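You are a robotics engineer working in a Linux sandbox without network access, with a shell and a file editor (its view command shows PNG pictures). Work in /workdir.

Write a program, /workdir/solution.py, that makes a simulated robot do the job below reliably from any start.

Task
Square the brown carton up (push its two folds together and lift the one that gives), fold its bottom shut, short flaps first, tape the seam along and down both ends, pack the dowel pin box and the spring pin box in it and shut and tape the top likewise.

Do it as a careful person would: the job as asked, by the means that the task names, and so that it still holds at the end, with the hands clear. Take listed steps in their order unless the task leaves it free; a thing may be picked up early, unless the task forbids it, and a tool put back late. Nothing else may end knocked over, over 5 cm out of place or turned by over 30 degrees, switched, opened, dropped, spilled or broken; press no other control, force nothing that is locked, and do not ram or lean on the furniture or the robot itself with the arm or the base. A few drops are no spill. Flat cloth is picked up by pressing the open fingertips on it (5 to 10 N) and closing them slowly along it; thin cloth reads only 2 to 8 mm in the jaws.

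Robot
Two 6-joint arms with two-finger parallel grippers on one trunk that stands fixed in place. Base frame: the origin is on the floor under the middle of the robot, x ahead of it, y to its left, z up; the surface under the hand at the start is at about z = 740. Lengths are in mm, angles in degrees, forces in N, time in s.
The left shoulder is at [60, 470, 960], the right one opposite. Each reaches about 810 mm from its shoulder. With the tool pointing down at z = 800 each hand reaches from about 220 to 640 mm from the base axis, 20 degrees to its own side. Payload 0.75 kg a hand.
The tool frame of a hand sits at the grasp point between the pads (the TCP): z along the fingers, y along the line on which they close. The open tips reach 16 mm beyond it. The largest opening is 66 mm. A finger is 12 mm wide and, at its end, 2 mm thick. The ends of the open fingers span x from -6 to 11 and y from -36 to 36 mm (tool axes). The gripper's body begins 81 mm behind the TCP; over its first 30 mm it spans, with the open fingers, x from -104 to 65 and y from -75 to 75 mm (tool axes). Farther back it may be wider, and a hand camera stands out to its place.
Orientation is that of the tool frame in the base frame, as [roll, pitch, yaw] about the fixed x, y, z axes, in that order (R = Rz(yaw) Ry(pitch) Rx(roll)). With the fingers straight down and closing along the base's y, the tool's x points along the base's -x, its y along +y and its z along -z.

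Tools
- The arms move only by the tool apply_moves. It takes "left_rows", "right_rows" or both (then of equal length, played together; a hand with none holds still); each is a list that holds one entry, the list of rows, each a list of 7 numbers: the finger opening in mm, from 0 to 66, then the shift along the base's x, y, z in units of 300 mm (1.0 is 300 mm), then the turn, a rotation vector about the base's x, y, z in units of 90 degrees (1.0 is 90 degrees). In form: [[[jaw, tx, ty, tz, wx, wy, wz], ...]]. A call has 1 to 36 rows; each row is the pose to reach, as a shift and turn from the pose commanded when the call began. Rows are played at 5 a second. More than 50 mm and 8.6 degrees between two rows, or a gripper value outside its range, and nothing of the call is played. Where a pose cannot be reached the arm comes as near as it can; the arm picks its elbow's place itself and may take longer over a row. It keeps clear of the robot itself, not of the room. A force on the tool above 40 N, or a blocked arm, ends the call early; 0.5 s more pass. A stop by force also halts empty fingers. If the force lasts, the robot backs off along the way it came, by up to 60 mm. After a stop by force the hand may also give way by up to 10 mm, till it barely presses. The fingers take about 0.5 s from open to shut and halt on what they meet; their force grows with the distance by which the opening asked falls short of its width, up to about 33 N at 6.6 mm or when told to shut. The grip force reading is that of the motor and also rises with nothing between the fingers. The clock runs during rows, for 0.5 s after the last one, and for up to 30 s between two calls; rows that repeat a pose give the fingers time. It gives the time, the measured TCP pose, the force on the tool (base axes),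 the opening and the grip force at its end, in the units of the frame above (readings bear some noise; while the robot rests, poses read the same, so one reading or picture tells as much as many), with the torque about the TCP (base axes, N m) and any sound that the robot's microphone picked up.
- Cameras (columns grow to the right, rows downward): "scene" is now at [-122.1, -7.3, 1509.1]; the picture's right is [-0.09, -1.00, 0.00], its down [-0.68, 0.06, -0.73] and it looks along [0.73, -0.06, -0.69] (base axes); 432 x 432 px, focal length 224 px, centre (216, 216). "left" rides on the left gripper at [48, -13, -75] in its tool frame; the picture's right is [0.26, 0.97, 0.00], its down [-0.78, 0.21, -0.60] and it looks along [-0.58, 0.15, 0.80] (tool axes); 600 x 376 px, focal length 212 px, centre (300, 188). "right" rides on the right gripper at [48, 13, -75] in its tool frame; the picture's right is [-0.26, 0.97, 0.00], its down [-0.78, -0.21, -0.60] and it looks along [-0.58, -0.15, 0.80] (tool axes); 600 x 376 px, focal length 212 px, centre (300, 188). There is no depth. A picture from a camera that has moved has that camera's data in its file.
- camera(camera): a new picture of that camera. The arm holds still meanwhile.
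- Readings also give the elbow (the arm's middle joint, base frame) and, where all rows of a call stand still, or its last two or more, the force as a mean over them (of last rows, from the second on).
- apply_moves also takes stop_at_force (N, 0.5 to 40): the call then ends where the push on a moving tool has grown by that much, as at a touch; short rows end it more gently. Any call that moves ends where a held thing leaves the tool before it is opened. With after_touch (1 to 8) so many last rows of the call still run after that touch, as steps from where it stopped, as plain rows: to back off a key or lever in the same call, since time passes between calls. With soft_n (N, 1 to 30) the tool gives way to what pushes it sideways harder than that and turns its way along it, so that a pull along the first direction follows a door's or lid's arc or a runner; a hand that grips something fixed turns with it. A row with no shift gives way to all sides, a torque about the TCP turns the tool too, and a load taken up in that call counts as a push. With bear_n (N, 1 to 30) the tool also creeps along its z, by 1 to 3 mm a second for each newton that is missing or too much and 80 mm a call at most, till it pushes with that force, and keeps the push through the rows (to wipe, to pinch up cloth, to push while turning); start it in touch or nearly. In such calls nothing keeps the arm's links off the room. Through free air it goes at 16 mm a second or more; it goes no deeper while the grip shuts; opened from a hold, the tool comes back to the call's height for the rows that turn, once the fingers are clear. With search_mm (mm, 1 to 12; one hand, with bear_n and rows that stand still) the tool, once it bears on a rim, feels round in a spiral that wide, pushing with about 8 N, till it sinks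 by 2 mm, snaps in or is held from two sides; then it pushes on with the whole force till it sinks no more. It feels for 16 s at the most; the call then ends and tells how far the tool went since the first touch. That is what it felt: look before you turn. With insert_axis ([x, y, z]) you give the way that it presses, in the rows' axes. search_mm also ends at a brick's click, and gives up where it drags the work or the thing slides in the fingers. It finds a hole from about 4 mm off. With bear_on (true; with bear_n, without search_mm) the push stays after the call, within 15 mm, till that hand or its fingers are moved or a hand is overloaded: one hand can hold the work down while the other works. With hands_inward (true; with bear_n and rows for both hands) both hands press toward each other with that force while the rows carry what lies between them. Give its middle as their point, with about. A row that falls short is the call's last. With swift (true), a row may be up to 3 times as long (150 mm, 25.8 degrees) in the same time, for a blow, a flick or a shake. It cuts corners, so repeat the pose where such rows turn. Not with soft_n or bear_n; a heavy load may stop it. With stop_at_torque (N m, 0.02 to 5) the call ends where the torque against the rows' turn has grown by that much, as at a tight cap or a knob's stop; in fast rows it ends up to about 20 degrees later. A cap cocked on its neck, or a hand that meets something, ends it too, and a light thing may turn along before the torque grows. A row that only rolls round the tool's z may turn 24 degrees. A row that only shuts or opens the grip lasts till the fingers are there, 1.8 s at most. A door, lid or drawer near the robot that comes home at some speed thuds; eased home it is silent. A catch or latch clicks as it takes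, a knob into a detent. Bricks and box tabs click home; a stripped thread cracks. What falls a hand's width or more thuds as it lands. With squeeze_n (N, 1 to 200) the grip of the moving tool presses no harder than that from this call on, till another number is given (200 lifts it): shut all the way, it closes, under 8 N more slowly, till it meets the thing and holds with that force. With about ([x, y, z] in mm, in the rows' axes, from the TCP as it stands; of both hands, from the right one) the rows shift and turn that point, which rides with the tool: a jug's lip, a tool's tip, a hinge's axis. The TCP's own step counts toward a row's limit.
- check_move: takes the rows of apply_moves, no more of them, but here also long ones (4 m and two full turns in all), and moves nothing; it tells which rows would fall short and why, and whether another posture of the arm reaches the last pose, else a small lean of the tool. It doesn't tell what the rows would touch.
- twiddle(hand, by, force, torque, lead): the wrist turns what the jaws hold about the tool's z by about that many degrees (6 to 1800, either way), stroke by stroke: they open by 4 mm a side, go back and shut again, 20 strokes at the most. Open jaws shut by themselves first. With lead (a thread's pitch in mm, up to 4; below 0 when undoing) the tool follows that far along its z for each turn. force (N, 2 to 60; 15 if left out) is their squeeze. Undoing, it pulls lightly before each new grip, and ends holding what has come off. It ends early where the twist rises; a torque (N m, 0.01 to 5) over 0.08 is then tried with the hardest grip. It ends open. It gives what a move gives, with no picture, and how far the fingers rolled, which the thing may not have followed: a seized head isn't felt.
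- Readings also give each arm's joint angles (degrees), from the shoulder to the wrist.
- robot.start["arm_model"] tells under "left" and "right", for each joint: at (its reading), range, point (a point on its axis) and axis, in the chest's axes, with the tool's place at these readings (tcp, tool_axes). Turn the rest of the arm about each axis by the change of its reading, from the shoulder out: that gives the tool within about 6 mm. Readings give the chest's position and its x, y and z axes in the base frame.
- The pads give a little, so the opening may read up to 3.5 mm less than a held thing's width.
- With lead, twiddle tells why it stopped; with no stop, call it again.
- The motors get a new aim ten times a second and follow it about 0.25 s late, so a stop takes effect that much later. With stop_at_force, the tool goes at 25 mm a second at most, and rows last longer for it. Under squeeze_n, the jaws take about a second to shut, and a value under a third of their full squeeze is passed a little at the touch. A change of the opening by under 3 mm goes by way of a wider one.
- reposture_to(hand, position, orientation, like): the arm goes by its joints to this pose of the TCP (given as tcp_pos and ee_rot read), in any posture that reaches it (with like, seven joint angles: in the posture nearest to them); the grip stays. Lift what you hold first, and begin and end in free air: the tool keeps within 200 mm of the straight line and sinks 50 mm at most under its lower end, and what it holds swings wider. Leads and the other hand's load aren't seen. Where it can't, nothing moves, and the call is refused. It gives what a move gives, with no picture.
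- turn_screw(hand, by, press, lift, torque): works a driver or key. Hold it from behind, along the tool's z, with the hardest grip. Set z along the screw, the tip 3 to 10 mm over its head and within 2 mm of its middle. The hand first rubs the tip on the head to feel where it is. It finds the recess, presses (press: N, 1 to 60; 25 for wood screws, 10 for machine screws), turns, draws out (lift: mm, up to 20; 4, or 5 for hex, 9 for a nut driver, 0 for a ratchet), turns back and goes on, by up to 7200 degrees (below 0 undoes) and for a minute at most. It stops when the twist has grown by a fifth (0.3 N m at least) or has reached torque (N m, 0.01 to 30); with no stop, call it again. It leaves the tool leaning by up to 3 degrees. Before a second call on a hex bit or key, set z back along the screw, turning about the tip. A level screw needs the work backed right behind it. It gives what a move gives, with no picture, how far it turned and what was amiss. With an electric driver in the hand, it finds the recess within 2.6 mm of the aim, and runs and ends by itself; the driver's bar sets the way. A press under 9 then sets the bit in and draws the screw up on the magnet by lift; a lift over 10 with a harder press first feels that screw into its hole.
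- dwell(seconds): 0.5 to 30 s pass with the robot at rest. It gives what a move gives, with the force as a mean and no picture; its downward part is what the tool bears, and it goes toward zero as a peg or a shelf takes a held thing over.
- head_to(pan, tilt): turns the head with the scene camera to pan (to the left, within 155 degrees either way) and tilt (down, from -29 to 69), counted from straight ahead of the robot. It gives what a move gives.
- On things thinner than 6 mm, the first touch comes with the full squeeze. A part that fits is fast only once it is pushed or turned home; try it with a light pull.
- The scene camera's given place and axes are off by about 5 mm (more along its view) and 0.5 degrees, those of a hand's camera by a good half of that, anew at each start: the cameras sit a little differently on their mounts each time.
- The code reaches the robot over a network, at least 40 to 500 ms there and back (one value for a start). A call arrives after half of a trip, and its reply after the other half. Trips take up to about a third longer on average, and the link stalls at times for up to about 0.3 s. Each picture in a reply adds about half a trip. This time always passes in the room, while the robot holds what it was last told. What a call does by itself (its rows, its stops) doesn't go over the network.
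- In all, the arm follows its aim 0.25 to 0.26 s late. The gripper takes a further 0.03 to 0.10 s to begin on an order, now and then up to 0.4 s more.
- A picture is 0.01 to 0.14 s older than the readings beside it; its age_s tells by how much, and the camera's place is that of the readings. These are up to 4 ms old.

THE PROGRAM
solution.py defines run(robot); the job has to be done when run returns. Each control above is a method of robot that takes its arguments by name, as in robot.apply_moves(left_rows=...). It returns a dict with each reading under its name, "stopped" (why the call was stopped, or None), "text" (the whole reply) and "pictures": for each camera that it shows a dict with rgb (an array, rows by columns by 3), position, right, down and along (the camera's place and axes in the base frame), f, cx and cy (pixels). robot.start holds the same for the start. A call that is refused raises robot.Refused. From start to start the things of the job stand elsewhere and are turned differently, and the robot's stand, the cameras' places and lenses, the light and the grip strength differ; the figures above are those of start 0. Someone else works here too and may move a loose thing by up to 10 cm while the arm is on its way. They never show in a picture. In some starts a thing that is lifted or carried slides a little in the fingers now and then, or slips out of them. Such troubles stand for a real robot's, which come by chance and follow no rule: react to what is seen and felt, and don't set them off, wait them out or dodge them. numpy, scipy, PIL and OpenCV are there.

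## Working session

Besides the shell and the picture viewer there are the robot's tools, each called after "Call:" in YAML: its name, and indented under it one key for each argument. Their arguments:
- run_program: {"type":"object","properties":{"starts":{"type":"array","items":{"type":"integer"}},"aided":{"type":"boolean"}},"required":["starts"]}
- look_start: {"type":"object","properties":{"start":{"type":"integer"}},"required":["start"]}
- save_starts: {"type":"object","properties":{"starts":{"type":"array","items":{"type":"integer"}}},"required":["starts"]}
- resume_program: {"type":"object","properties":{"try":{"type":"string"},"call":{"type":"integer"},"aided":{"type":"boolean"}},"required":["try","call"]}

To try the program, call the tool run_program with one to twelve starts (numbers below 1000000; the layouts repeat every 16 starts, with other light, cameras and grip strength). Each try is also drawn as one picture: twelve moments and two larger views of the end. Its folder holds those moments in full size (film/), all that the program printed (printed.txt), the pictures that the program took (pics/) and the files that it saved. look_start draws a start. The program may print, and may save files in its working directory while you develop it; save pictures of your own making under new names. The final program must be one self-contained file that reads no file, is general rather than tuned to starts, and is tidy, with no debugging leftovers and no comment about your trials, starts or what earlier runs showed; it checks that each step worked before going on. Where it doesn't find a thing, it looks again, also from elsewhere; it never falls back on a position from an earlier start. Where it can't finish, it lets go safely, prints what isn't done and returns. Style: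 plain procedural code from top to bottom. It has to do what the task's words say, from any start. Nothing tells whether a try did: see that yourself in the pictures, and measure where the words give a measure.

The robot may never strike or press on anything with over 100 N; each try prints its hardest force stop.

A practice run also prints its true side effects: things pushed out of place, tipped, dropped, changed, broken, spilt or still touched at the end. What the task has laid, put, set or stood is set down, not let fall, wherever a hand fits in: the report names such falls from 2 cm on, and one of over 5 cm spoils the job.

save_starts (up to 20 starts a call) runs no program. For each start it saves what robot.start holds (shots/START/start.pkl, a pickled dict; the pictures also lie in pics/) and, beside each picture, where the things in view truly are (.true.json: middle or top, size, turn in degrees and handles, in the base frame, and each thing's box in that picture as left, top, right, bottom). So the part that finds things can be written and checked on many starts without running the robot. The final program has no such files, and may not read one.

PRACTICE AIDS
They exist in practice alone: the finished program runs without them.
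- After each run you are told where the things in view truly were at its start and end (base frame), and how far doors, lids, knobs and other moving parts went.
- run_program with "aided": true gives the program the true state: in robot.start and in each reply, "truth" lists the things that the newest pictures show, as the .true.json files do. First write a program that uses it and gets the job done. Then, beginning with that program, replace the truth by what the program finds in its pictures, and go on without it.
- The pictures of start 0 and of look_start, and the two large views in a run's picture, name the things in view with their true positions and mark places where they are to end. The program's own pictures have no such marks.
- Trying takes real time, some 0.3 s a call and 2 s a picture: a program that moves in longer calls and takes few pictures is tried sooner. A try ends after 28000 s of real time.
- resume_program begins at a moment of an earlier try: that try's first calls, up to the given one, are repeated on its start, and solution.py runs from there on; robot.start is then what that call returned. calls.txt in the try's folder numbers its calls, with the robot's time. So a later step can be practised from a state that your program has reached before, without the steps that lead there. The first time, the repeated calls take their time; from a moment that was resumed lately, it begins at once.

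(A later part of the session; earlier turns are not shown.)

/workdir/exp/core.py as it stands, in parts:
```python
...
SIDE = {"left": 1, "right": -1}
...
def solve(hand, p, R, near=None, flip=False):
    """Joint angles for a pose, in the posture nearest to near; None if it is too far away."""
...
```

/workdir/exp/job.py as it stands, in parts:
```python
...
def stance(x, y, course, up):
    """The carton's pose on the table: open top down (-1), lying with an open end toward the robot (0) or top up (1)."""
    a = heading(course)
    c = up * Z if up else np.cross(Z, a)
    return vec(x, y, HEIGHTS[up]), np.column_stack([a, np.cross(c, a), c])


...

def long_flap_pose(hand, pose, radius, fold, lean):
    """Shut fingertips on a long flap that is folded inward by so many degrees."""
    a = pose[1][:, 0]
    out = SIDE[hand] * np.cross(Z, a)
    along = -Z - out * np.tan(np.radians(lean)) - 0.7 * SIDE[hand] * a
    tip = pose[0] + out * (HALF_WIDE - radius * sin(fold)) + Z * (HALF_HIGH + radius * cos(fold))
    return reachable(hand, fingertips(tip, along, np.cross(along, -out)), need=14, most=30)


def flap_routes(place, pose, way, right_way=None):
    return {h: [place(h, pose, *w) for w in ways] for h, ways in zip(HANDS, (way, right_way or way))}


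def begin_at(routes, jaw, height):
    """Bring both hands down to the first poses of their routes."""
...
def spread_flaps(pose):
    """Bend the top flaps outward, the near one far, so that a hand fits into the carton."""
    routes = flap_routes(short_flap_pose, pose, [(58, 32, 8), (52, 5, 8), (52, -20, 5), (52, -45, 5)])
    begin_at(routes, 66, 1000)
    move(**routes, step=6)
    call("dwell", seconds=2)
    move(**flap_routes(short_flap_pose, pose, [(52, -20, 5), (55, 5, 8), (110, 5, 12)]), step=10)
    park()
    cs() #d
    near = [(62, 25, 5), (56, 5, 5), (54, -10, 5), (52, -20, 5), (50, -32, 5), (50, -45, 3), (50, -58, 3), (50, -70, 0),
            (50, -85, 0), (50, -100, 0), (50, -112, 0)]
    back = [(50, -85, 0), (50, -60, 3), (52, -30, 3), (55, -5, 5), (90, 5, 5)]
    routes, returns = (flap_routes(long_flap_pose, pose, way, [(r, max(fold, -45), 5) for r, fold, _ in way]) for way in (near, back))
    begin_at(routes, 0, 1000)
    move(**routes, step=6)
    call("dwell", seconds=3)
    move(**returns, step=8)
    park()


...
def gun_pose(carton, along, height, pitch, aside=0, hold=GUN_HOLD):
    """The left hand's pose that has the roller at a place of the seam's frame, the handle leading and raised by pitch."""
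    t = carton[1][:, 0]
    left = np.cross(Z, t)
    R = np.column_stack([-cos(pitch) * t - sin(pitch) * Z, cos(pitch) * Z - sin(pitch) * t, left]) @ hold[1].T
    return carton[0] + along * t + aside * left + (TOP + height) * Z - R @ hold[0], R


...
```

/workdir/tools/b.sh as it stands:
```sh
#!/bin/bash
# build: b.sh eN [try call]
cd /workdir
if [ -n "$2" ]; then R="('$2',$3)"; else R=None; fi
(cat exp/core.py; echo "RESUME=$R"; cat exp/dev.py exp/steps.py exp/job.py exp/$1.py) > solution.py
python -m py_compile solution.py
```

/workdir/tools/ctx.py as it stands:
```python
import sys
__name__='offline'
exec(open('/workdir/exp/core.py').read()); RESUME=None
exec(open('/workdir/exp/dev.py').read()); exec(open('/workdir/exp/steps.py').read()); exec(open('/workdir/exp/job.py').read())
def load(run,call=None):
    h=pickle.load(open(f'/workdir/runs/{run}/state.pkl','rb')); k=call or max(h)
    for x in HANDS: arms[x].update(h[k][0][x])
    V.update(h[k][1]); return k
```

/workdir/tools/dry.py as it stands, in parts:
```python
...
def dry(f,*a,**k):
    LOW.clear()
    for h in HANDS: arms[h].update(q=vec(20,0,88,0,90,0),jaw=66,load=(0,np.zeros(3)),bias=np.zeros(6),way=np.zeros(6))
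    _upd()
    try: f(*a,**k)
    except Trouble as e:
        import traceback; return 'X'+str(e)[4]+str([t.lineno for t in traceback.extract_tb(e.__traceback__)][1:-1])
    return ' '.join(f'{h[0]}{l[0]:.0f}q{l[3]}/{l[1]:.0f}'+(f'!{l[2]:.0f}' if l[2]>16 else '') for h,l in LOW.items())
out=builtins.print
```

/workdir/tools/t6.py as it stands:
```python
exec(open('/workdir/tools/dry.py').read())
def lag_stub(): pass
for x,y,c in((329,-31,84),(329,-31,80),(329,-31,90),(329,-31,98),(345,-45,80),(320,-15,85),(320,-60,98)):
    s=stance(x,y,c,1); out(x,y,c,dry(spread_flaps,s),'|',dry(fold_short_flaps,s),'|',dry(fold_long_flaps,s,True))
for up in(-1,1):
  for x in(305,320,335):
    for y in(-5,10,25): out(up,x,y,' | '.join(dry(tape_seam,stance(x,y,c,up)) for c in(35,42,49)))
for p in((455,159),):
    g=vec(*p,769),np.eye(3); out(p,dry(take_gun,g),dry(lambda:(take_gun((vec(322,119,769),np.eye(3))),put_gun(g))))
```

```bash
cd /workdir && python tools/t6.py
```

```text
329 -31 84 Xl[354] | l34q4/83 r34q4/88 | l34q4/88 r15q1/44
329 -31 80 Xl[354] | l33q1/80 r34q4/88 | l25q5/88 r17q1/51
329 -31 90 l25q5/74 r32q1/74 | l34q4/87 r34q4/88 | l34q4/88 r14q1/46
329 -31 98 l34q4/77 r27q1/67 | l34q4/88 r34q4/88 | l34q4/88 r14q1/44
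345 -45 80 Xl[354] | l29q1/73 r34q4/88 | l26q5/86 r16q1/47
320 -15 85 Xl[354] | l34q4/88 r34q4/88 | l34q4/88 r14q1/44
320 -60 98 l34q4/71 r32q1/76 | l34q4/86 r34q4/88 | l33q1/82 r14q1/43
-1 305 -5 l7q1/72 r32q1/76 | l12q1/65 r28q1/67 | l16q1/53 r21q1/55
-1 305 10 l8q1/73 r30q1/73 | l13q1/70 r25q1/63 | l16q1/60 r19q1/50
-1 305 25 l8q1/74 r28q1/69 | l13q1/75 r23q1/59 | l17q1/66 r16q1/44
-1 320 -5 l5q1/66 r30q1/73 | l11q1/64 r25q1/62 | l15q1/53 r18q1/48
-1 320 10 l6q1/67 r27q1/69 | l11q1/70 r23q1/58 | l15q1/59 r15q1/43
-1 320 25 l6q1/69 r25q1/65 | l12q1/75 r20q1/53 | l16q1/65 r14q1/42
-1 335 -5 l3q1/60 r27q1/68 | l9q1/64 r22q1/56 | l14q1/52 r15q1/43
-1 335 10 l3q1/61 r25q1/64 | l10q1/69 r20q1/52 | l14q1/59 r15q1/42
-1 335 25 l4q1/63 r23q1/60 | l10q1/74 r17q1/47 | l14q1/65 r14q1/44
1 305 -5 Xl[501, 464] | l1q1/74!18 r22q1/70 | l4q1/64!33 r17q1/59
1 305 10 Xl[501, 464] | l1q1/79 r20q1/67 | l5q1/70!38 r14q1/54
1 305 25 Xl[507, 464] | l2q1/84 r17q1/63 | l5q1/75!48 r14q1/55
1 320 -5 Xl[501, 464] | Xl[509, 464] | l4q1/63!28 r15q1/55
1 320 10 Xl[501, 464] | l0q1/78 r17q1/62 | l4q1/69!34 r14q1/56
1 320 25 Xl[501, 464] | l0q1/79 r15q1/58 | l4q1/75!39 r14q1/55
1 335 -5 Xl[501, 464] | Xl[509, 464] | l3q1/63!25 r14q1/54
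1 335 10 Xl[501, 464] | Xl[509, 464] | l3q1/69!28 r14q1/56
1 335 25 Xl[501, 464] | Xl[509, 464] | l3q1/74!29 r13q1/53
(455, 159) l12q2/30 l26q1/56
```

```bash
cd /workdir && cat > tools/t7.py <<'E'
exec(open('/workdir/tools/dry.py').read())
near = [(62, 25, 5), (56, 5, 5), (54, -10, 5), (52, -20, 5), (50, -32, 5), (50, -45, 3), (50, -58, 3), (50, -70, 0),
            (50, -85, 0), (50, -100, 0), (50, -112, 0)]
for c in (80,90):
  s=stance(329,-31,c,1); q=None
  for w in near[::2]:
    P=long_flap_pose('left',s,*w); q=solve('left',*P,q); out(c,w,P[0].round(),P[1][:,2].round(2),q.round())
for x,y,c in((327,5,45),(327,5,49)):
  s=stance(x,y,c,1); q=None
  for w in ((-136,-62,94),(-86,-5,94),(-72,-8,78),(-15,-8,68),(5,-8,54),(25,-8,38),(45,-8,22),(62,-8,8),(76,-8,4),(100,-8,4),(124,-8,4),(150,-8,4),(104,-48,3),(114,-50,40),(114,-50,78)):
    P=gun_pose(s,*w); q=solve('left',*P,q); out(c,w,P[0].round(),q.round())
E
python tools/t7.py
```

```text
80 (62, 25, 5) [285. -14. 915.] [-0.  -0.6 -0.8] [  58.   22.   95.   33.   37. -153.]
80 (54, -10, 5) [250.  -8. 912.] [-0.  -0.6 -0.8] [  62.   19.  102.   33.   33. -151.]
80 (50, -32, 5) [233.  -5. 901.] [-0.  -0.6 -0.8] [  64.   18.  105.   34.   30. -151.]
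80 (50, -58, 3) [217.  -2. 885.] [-0.1 -0.6 -0.8] [  65.   19.  107.   38.   28. -155.]
80 (50, -85, 0) [210.   2. 861.] [-0.1 -0.7 -0.7] [  64.   20.  117.   88.   21. -207.]
80 (50, -112, 0) [214.   1. 838.] [-0.1 -0.7 -0.7] [  63.   24.  116.   88.   21. -208.]
90 (62, 25, 5) [282. -22. 915.] [ 0.1 -0.6 -0.8] [  61.   21.   96.   24.   31. -135.]
90 (54, -10, 5) [247. -22. 912.] [ 0.1 -0.6 -0.8] [  65.   19.  101.   22.   28. -129.]
90 (50, -32, 5) [230. -22. 901.] [ 0.1 -0.6 -0.8] [  68.   19.  103.   21.   25. -128.]
90 (50, -58, 3) [214. -22. 885.] [ 0.  -0.6 -0.8] [  69.   20.  105.   25.   23. -131.]
90 (50, -85, 0) [207. -22. 863.] [-0.  -0.6 -0.8] [  69.   23.  106.   34.   22. -140.]
90 (50, -112, 0) [211. -22. 840.] [-0.  -0.6 -0.8] [  68.   26.  107.   40.   19. -147.]
45 (-136, -62, 94) [ 208. -114.  971.] [ 85.  30.  74. -40.  49.  58.]
45 (-86, -5, 94) [ 243.  -78. 1028.] [ 80.  22.  77. -35.  50.  49.]
45 (-72, -8, 78) [ 290.  -31. 1027.] [ 68.  12.  92. -15.  32.  37.]
45 (-15, -8, 68) [ 353.   32. 1020.] [ 52.   7. 101.  24.  26.  -1.]
45 (5, -8, 54) [ 397.   76. 1002.] [ 38.  10. 105.  63.  34. -37.]
45 (25, -8, 38) [441. 119. 970.] [ 25.  19. 105.  82.  51. -52.]
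45 (45, -8, 22) [476. 155. 927.] [ 17.  32. 101.  90.  67. -56.]
45 (62, -8, 8) [500. 178. 884.] [ 12.  45.  94.  95.  78. -54.]
45 (76, -8, 4) [512. 190. 871.] [ 10.  49.  90.  95.  82. -52.]
45 (100, -8, 4) [529. 207. 871.] [  8.  51.  86.  93.  83. -50.]
45 (124, -8, 4) [546. 224. 871.] [  5.  53.  81.  91.  85. -47.]
45 (150, -8, 4) [564. 243. 871.] [  3.  56.  75.  89.  86. -44.]
45 (104, -48, 3) [532. 210. 828.] [  7.  58.  82.  93.  84. -52.]
45 (114, -50, 40) [500. 179. 932.] [ 15.  27.  98.  77.  57. -57.]
45 (114, -50, 78) [422. 100. 985.] [ 41.   9. 105.  28.  24. -20.]
49 (-136, -62, 94) [ 217. -122.  971.] [ 85.  34.  68. -41.  53.  60.]
49 (-86, -5, 94) [ 249.  -84. 1028.] [ 81.  24.  73. -36.  54.  52.]
49 (-72, -8, 78) [ 293.  -34. 1027.] [ 69.  13.  91. -21.  34.  46.]
49 (-15, -8, 68) [ 351.   34. 1020.] [ 54.   6. 103.  15.  24.  11.]
49 (5, -8, 54) [ 392.   80. 1002.] [ 40.   7. 109.  63.  30. -34.]
49 (25, -8, 38) [432. 127. 970.] [ 26.  15. 110.  86.  47. -54.]
49 (45, -8, 22) [466. 165. 927.] [ 16.  28. 107.  94.  64. -59.]
49 (62, -8, 8) [488. 190. 884.] [ 11.  42. 102.  98.  77. -59.]
49 (76, -8, 4) [498. 203. 871.] [  9.  46.  98.  98.  81. -57.]
49 (100, -8, 4) [514. 221. 871.] [  6.  48.  95.  96.  82. -55.]
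49 (124, -8, 4) [530. 239. 871.] [  4.  49.  90.  94.  83. -53.]
49 (150, -8, 4) [547. 258. 871.] [  1.  51.  86.  91.  85. -50.]
49 (104, -48, 3) [517. 224. 828.] [  6.  55.  91.  96.  83. -58.]
49 (114, -50, 40) [488. 190. 932.] [ 15.  23. 105.  81.  54. -60.]
49 (114, -50, 78) [415. 107. 985.] [ 43.   7. 108.  20.  22.  -9.]
```

```bash
cd /workdir && python - <<'E'
s=open('exp/job.py').read()
s=s.replace('''def long_flap_pose(hand, pose, radius, fold, lean):''','''def long_flap_pose(hand, pose, radius, fold, lean, aslant=0.7):''')
s=s.replace('''- 0.7 * SIDE[hand] * a''','''- aslant * SIDE[hand] * a''')
old=s[s.index('    near = [(62, 25, 5), (56, 5, 5)'):s.index('    begin_at(routes, 0, 1000)')]
new='''    outward = [(np.interp(fold, [-30, 5, 25], [50, 56, 62]), fold, 5, np.interp(fold, [-60, 5], [0.35, 0.7]))
               for fold in (25, 5, -10, -20, -32, -45, -58, -70, -85, -100, -112)]
    inward = [*outward[8:0:-2], (90, 5, 5, 0.7)]
    routes, returns = (flap_routes(long_flap_pose, pose, way, [(r, max(fold, -45), 5) for r, fold, *_ in way])
                       for way in (outward, inward))
'''
s=s.replace(old,new)
open('exp/job.py','w').write(s)
E
cat > tools/t7.py <<'E'
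exec(open('/workdir/tools/dry.py').read())
for x,y,c in((329,-31,84),(329,-31,76),(329,-31,90),(329,-31,102),(350,-45,80),(320,-15,85),(320,-60,98),(310,-30,88)):
    s=stance(x,y,c,1); out(x,y,c,dry(spread_flaps,s),'|',dry(fold_short_flaps,s),'|',dry(fold_long_flaps,s,True))
E
python tools/t7.py && tools/b.sh m1
```

```text
329 -31 84 l26q5/71 r34q4/79 | l34q4/83 r34q4/88 | l34q4/88 r15q1/44
329 -31 76 Xl[355] | l32q1/76 r34q4/88 | Xl[334, 322]
329 -31 90 l34q4/74 r32q1/74 | l34q4/87 r34q4/88 | l34q4/88 r14q1/46
329 -31 102 l34q4/79 r25q1/62 | l34q4/88 r34q4/88 | l34q1/87 r14q1/45
350 -45 80 l20q5/59 r34q4/80 | l29q1/72 r34q4/88 | l25q5/86 r15q1/44
320 -15 85 l26q5/77 r34q4/77 | l34q4/88 r34q4/88 | l34q4/88 r14q1/44
320 -60 98 l32q1/71 r32q1/76 | l34q4/86 r34q4/88 | l33q1/82 r14q1/43
310 -30 88 l34q4/77 r34q4/80 | l34q4/88 r34q4/88 | l34q4/88 r15q1/44
```

Call:
run_program:
  starts: [1,3,9,10,12,15]
  aided: true

```text
start 1: the program ran to its end; ended at 1218 s after 576 calls; force stops 0; side effects: pin carton front top is still touched; tape gun is still touched; picture: runs/083_start1/film.png
truly, at the start (base frame, mm): brown carton middle [377.0, -40.0, 742.0], turned -90.0 degrees; dowel pin box middle [626.0, -119.0, 757.0], turned 172.0 degrees; brown carton inside top [332.0, -40.0, 813.0], turned -90.0 degrees; spring pin box middle [625.0, -216.0, 757.0], turned -158.0 degrees; red tape gun middle [415.0, 139.0, 769.0], turned 2.0 degrees; brown carton left wall middle [376.0, -10.0, 748.0], turned to 2.0 degrees (shut 90.0, open 0.0); brown carton left bottom flap middle [294.0, -10.0, 748.0], turned to 0.0 degrees (shut 90.0, open 0.0); brown carton left top flap middle [459.0, -10.0, 748.0], turned to 0.0 degrees (shut 90.0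, open 0.0); brown carton back wall middle [376.0, -180.0, 751.0], turned to 178.0 degrees (shut 90.0, open 0.0); brown carton front bottom flap middle [290.0, -40.0, 742.0], turned to 0.0 degrees (shut 90.0, open 0.0); brown carton back bottom flap middle [290.0, -180.0, 751.0], turned to 0.0 degrees (shut 90.0, open 0.0); brown carton back top flap middle [463.0, -180.0, 751.0], turned to 0.0 degrees (shut 90.0, open 0.0); brown carton front top flap middle [463.0, -40.0, 742.0], turned to 0.0 degrees (shut 90.0, open 0.0)
truly, at the end (base frame, mm): brown carton middle [362.0, -52.0, 792.0], turned -141.0 degrees; brown carton right top flap middle [262.0, -38.0, 838.0], turned to 91.1 degrees (shut 90.0, open 0.0); brown carton front top flap middle [340.0, -24.0, 843.0], turned to 90.3 degrees (shut 90.0, open 0.0); red tape gun middle [514.0, 166.0, 878.0], turned -144.0 degrees; brown carton right wall middle [236.0, -62.0, 792.0], turned to 87.3 degrees (shut 90.0, open 0.0); brown carton back top flap middle [290.0, 28.0, 843.0], turned to 90.2 degrees (shut 90.0, open 0.0); brown carton left top flap middle [368.0, 42.0, 837.0], turned to 92.9 degrees (shut 90.0, open 0.0); brown carton back wall middle [268.0, 56.0, 792.0], turned to 92.7 degrees (shut 90.0, open 0.0); brown carton left wall middle [395.0, 65.0, 792.0], turned to 87.3 degrees (shut 90.0, open 0.0); carton leaflet middle [820.0, -130.0, 873.0], turned -90.0 degrees
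truly, parts that move: brown carton left wall turns from 90 (shut) to 0 (open) degrees: 2 at the start, 2 to 135 on the way, 87.3 at the end; brown carton left bottom flap turns from 90 (shut) to 0 (open) degrees: 0 at the start, 0 to 159.3 on the way, 89.7 at the end; brown carton left top flap turns from 90 (shut) to 0 (open) degrees: 0 at the start, -39.9 to 159.5 on the way, 92.9 at the end; brown carton back wall turns from 90 (shut) to 0 (open) degrees: 178 at the start, 45 to 178 on the way, 92.7 at the end; brown carton front bottom flap turns from 90 (shut) to 0 (open) degrees: 0 at the start, 0 to 90.5 on the way, 90 at the end; brown carton back bottom flap turns from 90 (shut) to 0 (open) degrees: 0 at the start, -8.3 to 90.4 on the way, 90 at the end; brown carton back top flap turns from 90 (shut) to 0 (open) degrees: 0 at the start, -109.9 to 90.4 on the way, 90.2 at the end; brown carton front top flap turns from 90 (shut) to 0 (open) degrees: 0 at the start, -39.8 to 90.4 on the way, 90.3 at the end

start 3: the program ran to its end; ended at 1000 s after 539 calls; force stops 0; side effects: none; picture: runs/083_start3/film.png
truly, at the start (base frame, mm): dowel pin box middle [632.0, 224.0, 757.0], turned 175.0 degrees; brown carton inside top [359.0, 222.0, 813.0], turned -61.0 degrees; spring pin box middle [548.0, -23.0, 757.0], turned 112.0 degrees; bronze bush middle [502.0, -732.0, 757.0], turned 90.0 degrees; feed unit base middle [562.0, -590.0, 803.0], turned -90.0 degrees; red tape gun middle [410.0, 440.0, 769.0], turned 2.0 degrees; short sleeve middle [562.0, -732.0, 763.0], turned 90.0 degrees; brown carton left top flap middle [456.0, 310.0, 748.0], turned to 0.0 degrees (shut 90.0, open 0.0); brown carton left wall middle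 [384.0, 270.0, 748.0], turned to 2.0 degrees (shut 90.0, open 0.0); feed roller middle [502.0, -788.0, 759.0], turned 90.0 degrees; short sleeve middle [562.0, -448.0, 763.0], turned 90.0 degrees; brown carton front top flap middle [474.0, 285.0, 742.0], turned to 0.0 degrees (shut 90.0, open 0.0); feed roller middle [502.0, -392.0, 759.0], turned 90.0 degrees; brown carton left bottom flap middle [312.0, 230.0, 748.0], turned to 0.0 degrees (shut 90.0, open 0.0); toothed pulley middle [622.0, -732.0, 755.0], turned 90.0 degrees; bronze bush middle [502.0, -844.0, 757.0], turned 90.0 degrees
truly, at the end (base frame, mm): brown carton left top flap middle [376.0, 51.0, 839.0], turned to 90.8 degrees (shut 90.0, open 0.0); brown carton back top flap middle [300.0, 28.0, 843.0], turned to 90.1 degrees (shut 90.0, open 0.0); brown carton front top flap middle [356.0, -18.0, 843.0], turned to 90.3 degrees (shut 90.0, open 0.0); brown carton left wall middle [400.0, 77.0, 792.0], turned to 87.2 degrees (shut 90.0, open 0.0); brown carton back wall middle [275.0, 53.0, 792.0], turned to 92.8 degrees (shut 90.0, open 0.0)
truly, parts that move: brown carton left top flap turns from 90 (shut) to 0 (open) degrees: 0 at the start, -40.5 to 153.3 on the way, 90.8 at the end; brown carton left wall turns from 90 (shut) to 0 (open) degrees: 2 at the start, 2 to 135 on the way, 87.2 at the end; brown carton front top flap turns from 90 (shut) to 0 (open) degrees: 0 at the start, -38.2 to 90.4 on the way, 90.3 at the end; brown carton left bottom flap turns from 90 (shut) to 0 (open) degrees: 0 at the start, 0 to 152.5 on the way, 89.7 at the end; brown carton front bottom flap turns from 90 (shut) to 0 (open) degrees: 0 at the start, 0 to 90.4 on the way, 90 at the end; brown carton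 back top flap turns from 90 (shut) to 0 (open) degrees: 0 at the start, -100.4 to 90.4 on the way, 90.1 at the end; brown carton back wall turns from 90 (shut) to 0 (open) degrees: 178 at the start, 45 to 178 on the way, 92.8 at the end; brown carton back bottom flap turns from 90 (shut) to 0 (open) degrees: 0 at the start, -7.8 to 90.5 on the way, 90 at the end

start 9: the program ran to its end; ended at 1069 s after 557 calls; force stops 0; side effects: none; picture: runs/083_start9/film.png
truly, at the start (base frame, mm): dowel pin box middle [655.0, 101.0, 757.0], turned -58.0 degrees; brown carton inside top [383.0, 110.0, 813.0], turned -103.0 degrees; spring pin box middle [597.0, -150.0, 757.0], turned -152.0 degrees; brown carton back wall middle [396.0, -37.0, 751.0], turned to 178.0 degrees (shut 90.0, open 0.0); brown carton back bottom flap middle [312.0, -18.0, 751.0], turned to 0.0 degrees (shut 90.0, open 0.0); brown carton left bottom flap middle [353.0, 147.0, 748.0], turned to 0.0 degrees (shut 90.0, open 0.0); brown carton back top flap middle [480.0, -56.0, 751.0], turned to 0.0 degrees (shut 90.0, open 0.0); brown carton front bottom flap middle [342.0, 119.0, 742.0], turned to 0.0 degrees (shut 90.0, open 0.0); brown carton left wall middle [433.0, 129.0, 748.0], turned to 2.0 degrees (shut 90.0, open 0.0); red tape gun middle [465.0, 339.0, 769.0], turned 2.0 degrees; brown carton left top flap middle [514.0, 111.0, 748.0], turned to 0.0 degrees (shut 90.0, open 0.0)
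truly, at the end (base frame, mm): brown carton middle [358.0, -32.0, 792.0], turned -121.0 degrees; brown carton front top flap middle [387.0, -50.0, 852.0], turned to -74.7 degrees (shut 90.0, open 0.0); brown carton left top flap middle [330.0, 59.0, 835.0], turned to 96.6 degrees (shut 90.0, open 0.0); brown carton back top flap middle [254.0, 25.0, 868.0], turned to 46.5 degrees (shut 90.0, open 0.0); brown carton left wall middle [347.0, 90.0, 792.0], turned to 87.8 degrees (shut 90.0, open 0.0); brown carton right top flap middle [260.0, -53.0, 837.0], turned to 93.6 degrees (shut 90.0, open 0.0)
truly, parts that move: brown carton back wall turns from 90 (shut) to 0 (open) degrees: 178 at the start, 45 to 178 on the way, 92.2 at the end; brown carton back bottom flap turns from 90 (shut) to 0 (open) degrees: 0 at the start, -6.5 to 90.7 on the way, 90 at the end; brown carton left bottom flap turns from 90 (shut) to 0 (open) degrees: 0 at the start, 0 to 168.7 on the way, 89.7 at the end; brown carton back top flap turns from 90 (shut) to 0 (open) degrees: 0 at the start, -108.9 to 90.7 on the way, 46.5 at the end; brown carton front bottom flap turns from 90 (shut) to 0 (open) degrees: 0 at the start, 0 to 90.8 on the way, 90 at the end; brown carton left wall turns from 90 (shut) to 0 (open) degrees: 2 at the start, 2 to 135 on the way, 87.8 at the end; brown carton left top flap turns from 90 (shut) to 0 (open) degrees: 0 at the start, -36.4 to 161.7 on the way, 96.6 at the end; brown carton right bottom flap turns from 90 (shut) to 0 (open) degrees: 0.1 at the start, 0.1 to 170.3 on the way, 89.7 at the end

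start 10: the program ran to its end; ended at 211 s after 110 calls; force stops 1, the hardest at 40 N; side effects: pin carton back bottom is still touched; pin carton front bottom is still touched; picture: runs/083_start10/film.png
truly, at the start (base frame, mm): brown carton middle [385.0, 67.0, 742.0], turned -79.0 degrees; dowel pin box middle [638.0, 197.0, 757.0], turned 149.0 degrees; brown carton inside top [341.0, 59.0, 813.0], turned -79.0 degrees; spring pin box middle [631.0, 62.0, 757.0], turned -71.0 degrees; brown carton back bottom flap middle [327.0, -87.0, 751.0], turned to 0.0 degrees (shut 90.0, open 0.0); brown carton back wall middle [411.0, -70.0, 751.0], turned to 178.0 degrees (shut 90.0, open 0.0); brown carton back top flap middle [496.0, -54.0, 751.0], turned to 0.0 degrees (shut 90.0, open 0.0); brown carton front bottom flap middle [300.0, 51.0, 742.0], turned to 0.0 degrees (shut 90.0, open 0.0); brown carton left bottom flap middle [298.0, 81.0, 748.0], turned to 0.0 degrees (shut 90.0, open 0.0); red tape gun middle [430.0, 336.0, 769.0], turned 0.0 degrees; brown carton left wall middle [379.0, 97.0, 748.0], turned to 2.0 degrees (shut 90.0, open 0.0); brown carton front top flap middle [470.0, 83.0, 742.0], turned to 0.0 degrees (shut 90.0, open 0.0); brown carton left top flap middle [460.0, 112.0, 748.0], turned to 0.0 degrees (shut 90.0, open 0.0); bronze bush middle [502.0, -436.0, 757.0], turned 90.0 degrees
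truly, at the end (base frame, mm): brown carton middle [294.0, -72.0, 861.0], turned -92.0 degrees; dowel pin box middle [638.0, 197.0, 757.0], turned 149.0 degrees; brown carton inside top [362.0, -74.0, 911.0], turned -92.0 degrees; spring pin box middle [631.0, 62.0, 757.0], turned -71.0 degrees; brown carton back bottom flap middle [429.0, -83.0, 958.0], turned to 2.8 degrees (shut 90.0, open 0.0); brown carton front bottom flap middle [289.0, -72.0, 947.0], turned to 1.7 degrees (shut 90.0, open 0.0); brown carton back wall middle [437.0, -83.0, 873.0], turned to 92.8 degrees (shut 90.0, open 0.0); brown carton right bottom flap middle [362.0, -144.0, 910.0], turned to 96.1 degrees (shut 90.0, open 0.0); brown carton left bottom flap middle [362.0, 19.0, 949.0], turned to 8.1 degrees (shut 90.0, open 0.0); brown carton front top flap middle [299.0, -72.0, 775.0], turned to -3.1 degrees (shut 90.0, open 0.0); brown carton left wall middle [369.0, 24.0, 867.0], turned to 87.2 degrees (shut 90.0, open 0.0); brown carton right wall middle [363.0, -180.0, 867.0], turned to 87.2 degrees (shut 90.0, open 0.0); brown carton left top flap middle [375.0, 24.0, 785.0], turned to -0.0 degrees (shut 90.0, open 0.0); brown carton back top flap middle [443.0, -83.0, 786.0], turned to 1.4 degrees (shut 90.0, open 0.0); thumb nut middle [622.0, -436.0, 756.0], turned 90.0 degrees
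truly, parts that move: brown carton back bottom flap turns from 90 (shut) to 0 (open) degrees: 0 at the start, -6.3 to 3 on the way, 2.8 at the end; brown carton back wall turns from 90 (shut) to 0 (open) degrees: 178 at the start, 45 to 178 on the way, 92.8 at the end; brown carton back top flap turns from 90 (shut) to 0 (open) degrees: 0 at the start, -0.4 to 2.8 on the way, 1.4 at the end; brown carton front bottom flap turns from 90 (shut) to 0 (open) degrees: 0 at the start, 0 to 2.8 on the way, 1.7 at the end; brown carton left bottom flap turns from 90 (shut) to 0 (open) degrees: 0 at the start, 0 to 20.3 on the way, 8.1 at the end; brown carton left wall turns from 90 (shut) to 0 (open) degrees: 2 at the start, 2 to 135 on the way, 87.2 at the end; brown carton front top flap turns from 90 (shut) to 0 (open) degrees: 0 at the start, -8.8 to 4.5 on the way, -3.1 at the end; brown carton left top flap turns from 90 (shut) to 0 (open) degrees: 0 at the start, 0 to 0 on the way, -0 at the end

start 12: the program ran to its end; ended at 378 s after 195 calls; force stops 1, the hardest at 40 N; side effects: tape gun is still touched; pin carton front bottom is still touched; picture: runs/083_start12/film.png
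truly, at the start (base frame, mm): brown carton middle [359.0, 224.0, 742.0], turned -72.0 degrees; dowel pin box middle [608.0, 69.0, 757.0], turned 130.0 degrees; brown carton inside top [316.0, 210.0, 813.0], turned -72.0 degrees; spring pin box middle [575.0, 235.0, 757.0], turned 94.0 degrees; feed unit base middle [562.0, -590.0, 803.0], turned -90.0 degrees; bronze bush middle [502.0, -732.0, 757.0], turned 90.0 degrees; bronze bush middle [502.0, -448.0, 757.0], turned 90.0 degrees; red tape gun middle [415.0, 439.0, 769.0], turned 2.0 degrees; short sleeve middle [562.0, -732.0, 763.0], turned 90.0 degrees; feed roller middle [502.0, -392.0, 759.0], turned 90.0 degrees; feed roller middle [562.0, -788.0, 759.0], turned 90.0 degrees; feed roller middle [562.0, -392.0, 759.0], turned 90.0 degrees; toothed pulley middle [622.0, -732.0, 755.0], turned 90.0 degrees; bronze bush middle [502.0, -844.0, 757.0], turned 90.0 degrees; bronze bush middle [502.0, -336.0, 757.0], turned 90.0 degrees; roller shaft middle [682.0, -732.0, 815.0], turned 90.0 degrees
truly, at the end (base frame, mm): brown carton middle [409.0, 211.0, 875.0], turned -120.0 degrees; dowel pin box middle [608.0, 69.0, 757.0], turned 130.0 degrees; brown carton inside top [475.0, 180.0, 918.0], turned -120.0 degrees; brown carton back bottom flap middle [508.0, 164.0, 924.0], turned to 89.2 degrees (shut 90.0, open 0.0); red tape gun middle [455.0, 143.0, 993.0], turned -134.0 degrees; brown carton front bottom flap middle [445.0, 199.0, 924.0], turned to 91.8 degrees (shut 90.0, open 0.0); brown carton right wall middle [421.0, 88.0, 891.0], turned to 90.5 degrees (shut 90.0, open 0.0); brown carton right top flap middle [413.0, 77.0, 809.0], turned to -0.0 degrees (shut 90.0, open 0.0); brown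 carton left top flap middle [514.0, 250.0, 776.0], turned to 1.1 degrees (shut 90.0, open 0.0); brown carton front top flap middle [399.0, 201.0, 790.0], turned to -3.7 degrees (shut 90.0, open 0.0); carton leaflet middle [859.0, 191.0, 873.0], turned -91.0 degrees; feed roller middle [502.0, -392.0, 759.0], turned 90.0 degrees; feed roller middle [562.0, -392.0, 759.0], turned 90.0 degrees
truly, parts that move: brown carton left top flap turns from 90 (shut) to 0 (open) degrees: 0 at the start, 0 to 1.1 on the way, 1.1 at the end; brown carton left wall turns from 90 (shut) to 0 (open) degrees: 2 at the start, 2 to 135 on the way, 87.2 at the end; brown carton front top flap turns from 90 (shut) to 0 (open) degrees: 0 at the start, -3.7 to 12.3 on the way, -3.7 at the end; brown carton left bottom flap turns from 90 (shut) to 0 (open) degrees: 0 at the start, 0 to 152.4 on the way, 90.5 at the end; brown carton back wall turns from 90 (shut) to 0 (open) degrees: 178 at the start, 45 to 178 on the way, 92.8 at the end; brown carton back bottom flap turns from 90 (shut) to 0 (open) degrees: 0 at the start, -8.2 to 90.4 on the way, 89.2 at the end; brown carton front bottom flap turns from 90 (shut) to 0 (open) degrees: 0 at the start, 0 to 92 on the way, 91.8 at the end; brown carton back top flap turns from 90 (shut) to 0 (open) degrees: 0 at the start, -0.5 to 3.9 on the way, 1.9 at the end

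start 15: the program ran to its end; ended at 335 s after 179 calls; force stops 0; side effects: pin carton front bottom is still touched; tape gun is still touched; pin carton back bottom is still touched; picture: runs/083_start15/film.png
truly, at the start (base frame, mm): dowel pin box middle [588.0, 194.0, 757.0], turned -9.0 degrees; brown carton inside top [343.0, 121.0, 813.0], turned -56.0 degrees; spring pin box middle [557.0, -144.0, 757.0], turned 173.0 degrees; brown carton back bottom flap middle [386.0, -18.0, 751.0], turned to 0.0 degrees (shut 90.0, open 0.0); red tape gun middle [452.0, 336.0, 769.0], turned -1.0 degrees; brown carton left top flap middle [432.0, 217.0, 748.0], turned to 0.0 degrees (shut 90.0, open 0.0); brown carton back wall middle [458.0, 30.0, 751.0], turned to 178.0 degrees (shut 90.0, open 0.0); brown carton front top flap middle [452.0, 194.0, 742.0], turned to 0.0 degrees (shut 90.0, open 0.0); brown carton left wall middle [363.0, 171.0, 748.0], turned to 2.0 degrees (shut 90.0, open 0.0); brown carton front bottom flap middle [308.0, 98.0, 742.0], turned to 0.0 degrees (shut 90.0, open 0.0); brown carton left bottom flap middle [295.0, 125.0, 748.0], turned to 0.0 degrees (shut 90.0, open 0.0); brown carton back top flap middle [530.0, 78.0, 751.0], turned to 0.0 degrees (shut 90.0, open 0.0)
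truly, at the end (base frame, mm): brown carton middle [268.0, 54.0, 861.0], turned -134.0 degrees; brown carton inside top [319.0, 4.0, 906.0], turned -134.0 degrees; brown carton front bottom flap middle [293.0, 29.0, 912.0], turned to 90.4 degrees (shut 90.0, open 0.0); brown carton back bottom flap middle [340.0, -26.0, 913.0], turned to 87.7 degrees (shut 90.0, open 0.0); brown carton right bottom flap middle [272.0, -47.0, 906.0], turned to 93.7 degrees (shut 90.0, open 0.0); red tape gun middle [205.0, -108.0, 997.0], turned -150.0 degrees; brown carton right wall middle [246.0, -72.0, 861.0], turned to 87.2 degrees (shut 90.0, open 0.0); brown carton front top flap middle [268.0, 54.0, 775.0], turned to 0.5 degrees (shut 90.0, open 0.0); brown carton left top flap middle [388.0, 74.0, 779.0], turned to 0.0 degrees (shut 90.0, open 0.0); brown carton right top flap middle [246.0, -71.0, 779.0], turned to -0.0 degrees (shut 90.0, open 0.0)
truly, parts that move: brown carton back bottom flap turns from 90 (shut) to 0 (open) degrees: 0 at the start, -8.3 to 90.5 on the way, 87.7 at the end; brown carton left top flap turns from 90 (shut) to 0 (open) degrees: 0 at the start, 0 to 0 on the way, 0 at the end; brown carton back wall turns from 90 (shut) to 0 (open) degrees: 178 at the start, 45 to 178 on the way, 92.8 at the end; brown carton front top flap turns from 90 (shut) to 0 (open) degrees: 0 at the start, 0 to 3.9 on the way, 0.5 at the end; brown carton left wall turns from 90 (shut) to 0 (open) degrees: 2 at the start, 2 to 135 on the way, 87.2 at the end; brown carton front bottom flap turns from 90 (shut) to 0 (open) degrees: 0 at the start, 0 to 90.4 on the way, 90.4 at the end; brown carton left bottom flap turns from 90 (shut) to 0 (open) degrees: 0 at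 the start, 0 to 161.6 on the way, 91.1 at the end; brown carton back top flap turns from 90 (shut) to 0 (open) degrees: 0 at the start, -0.9 to 4.2 on the way, 2.7 at the end
```

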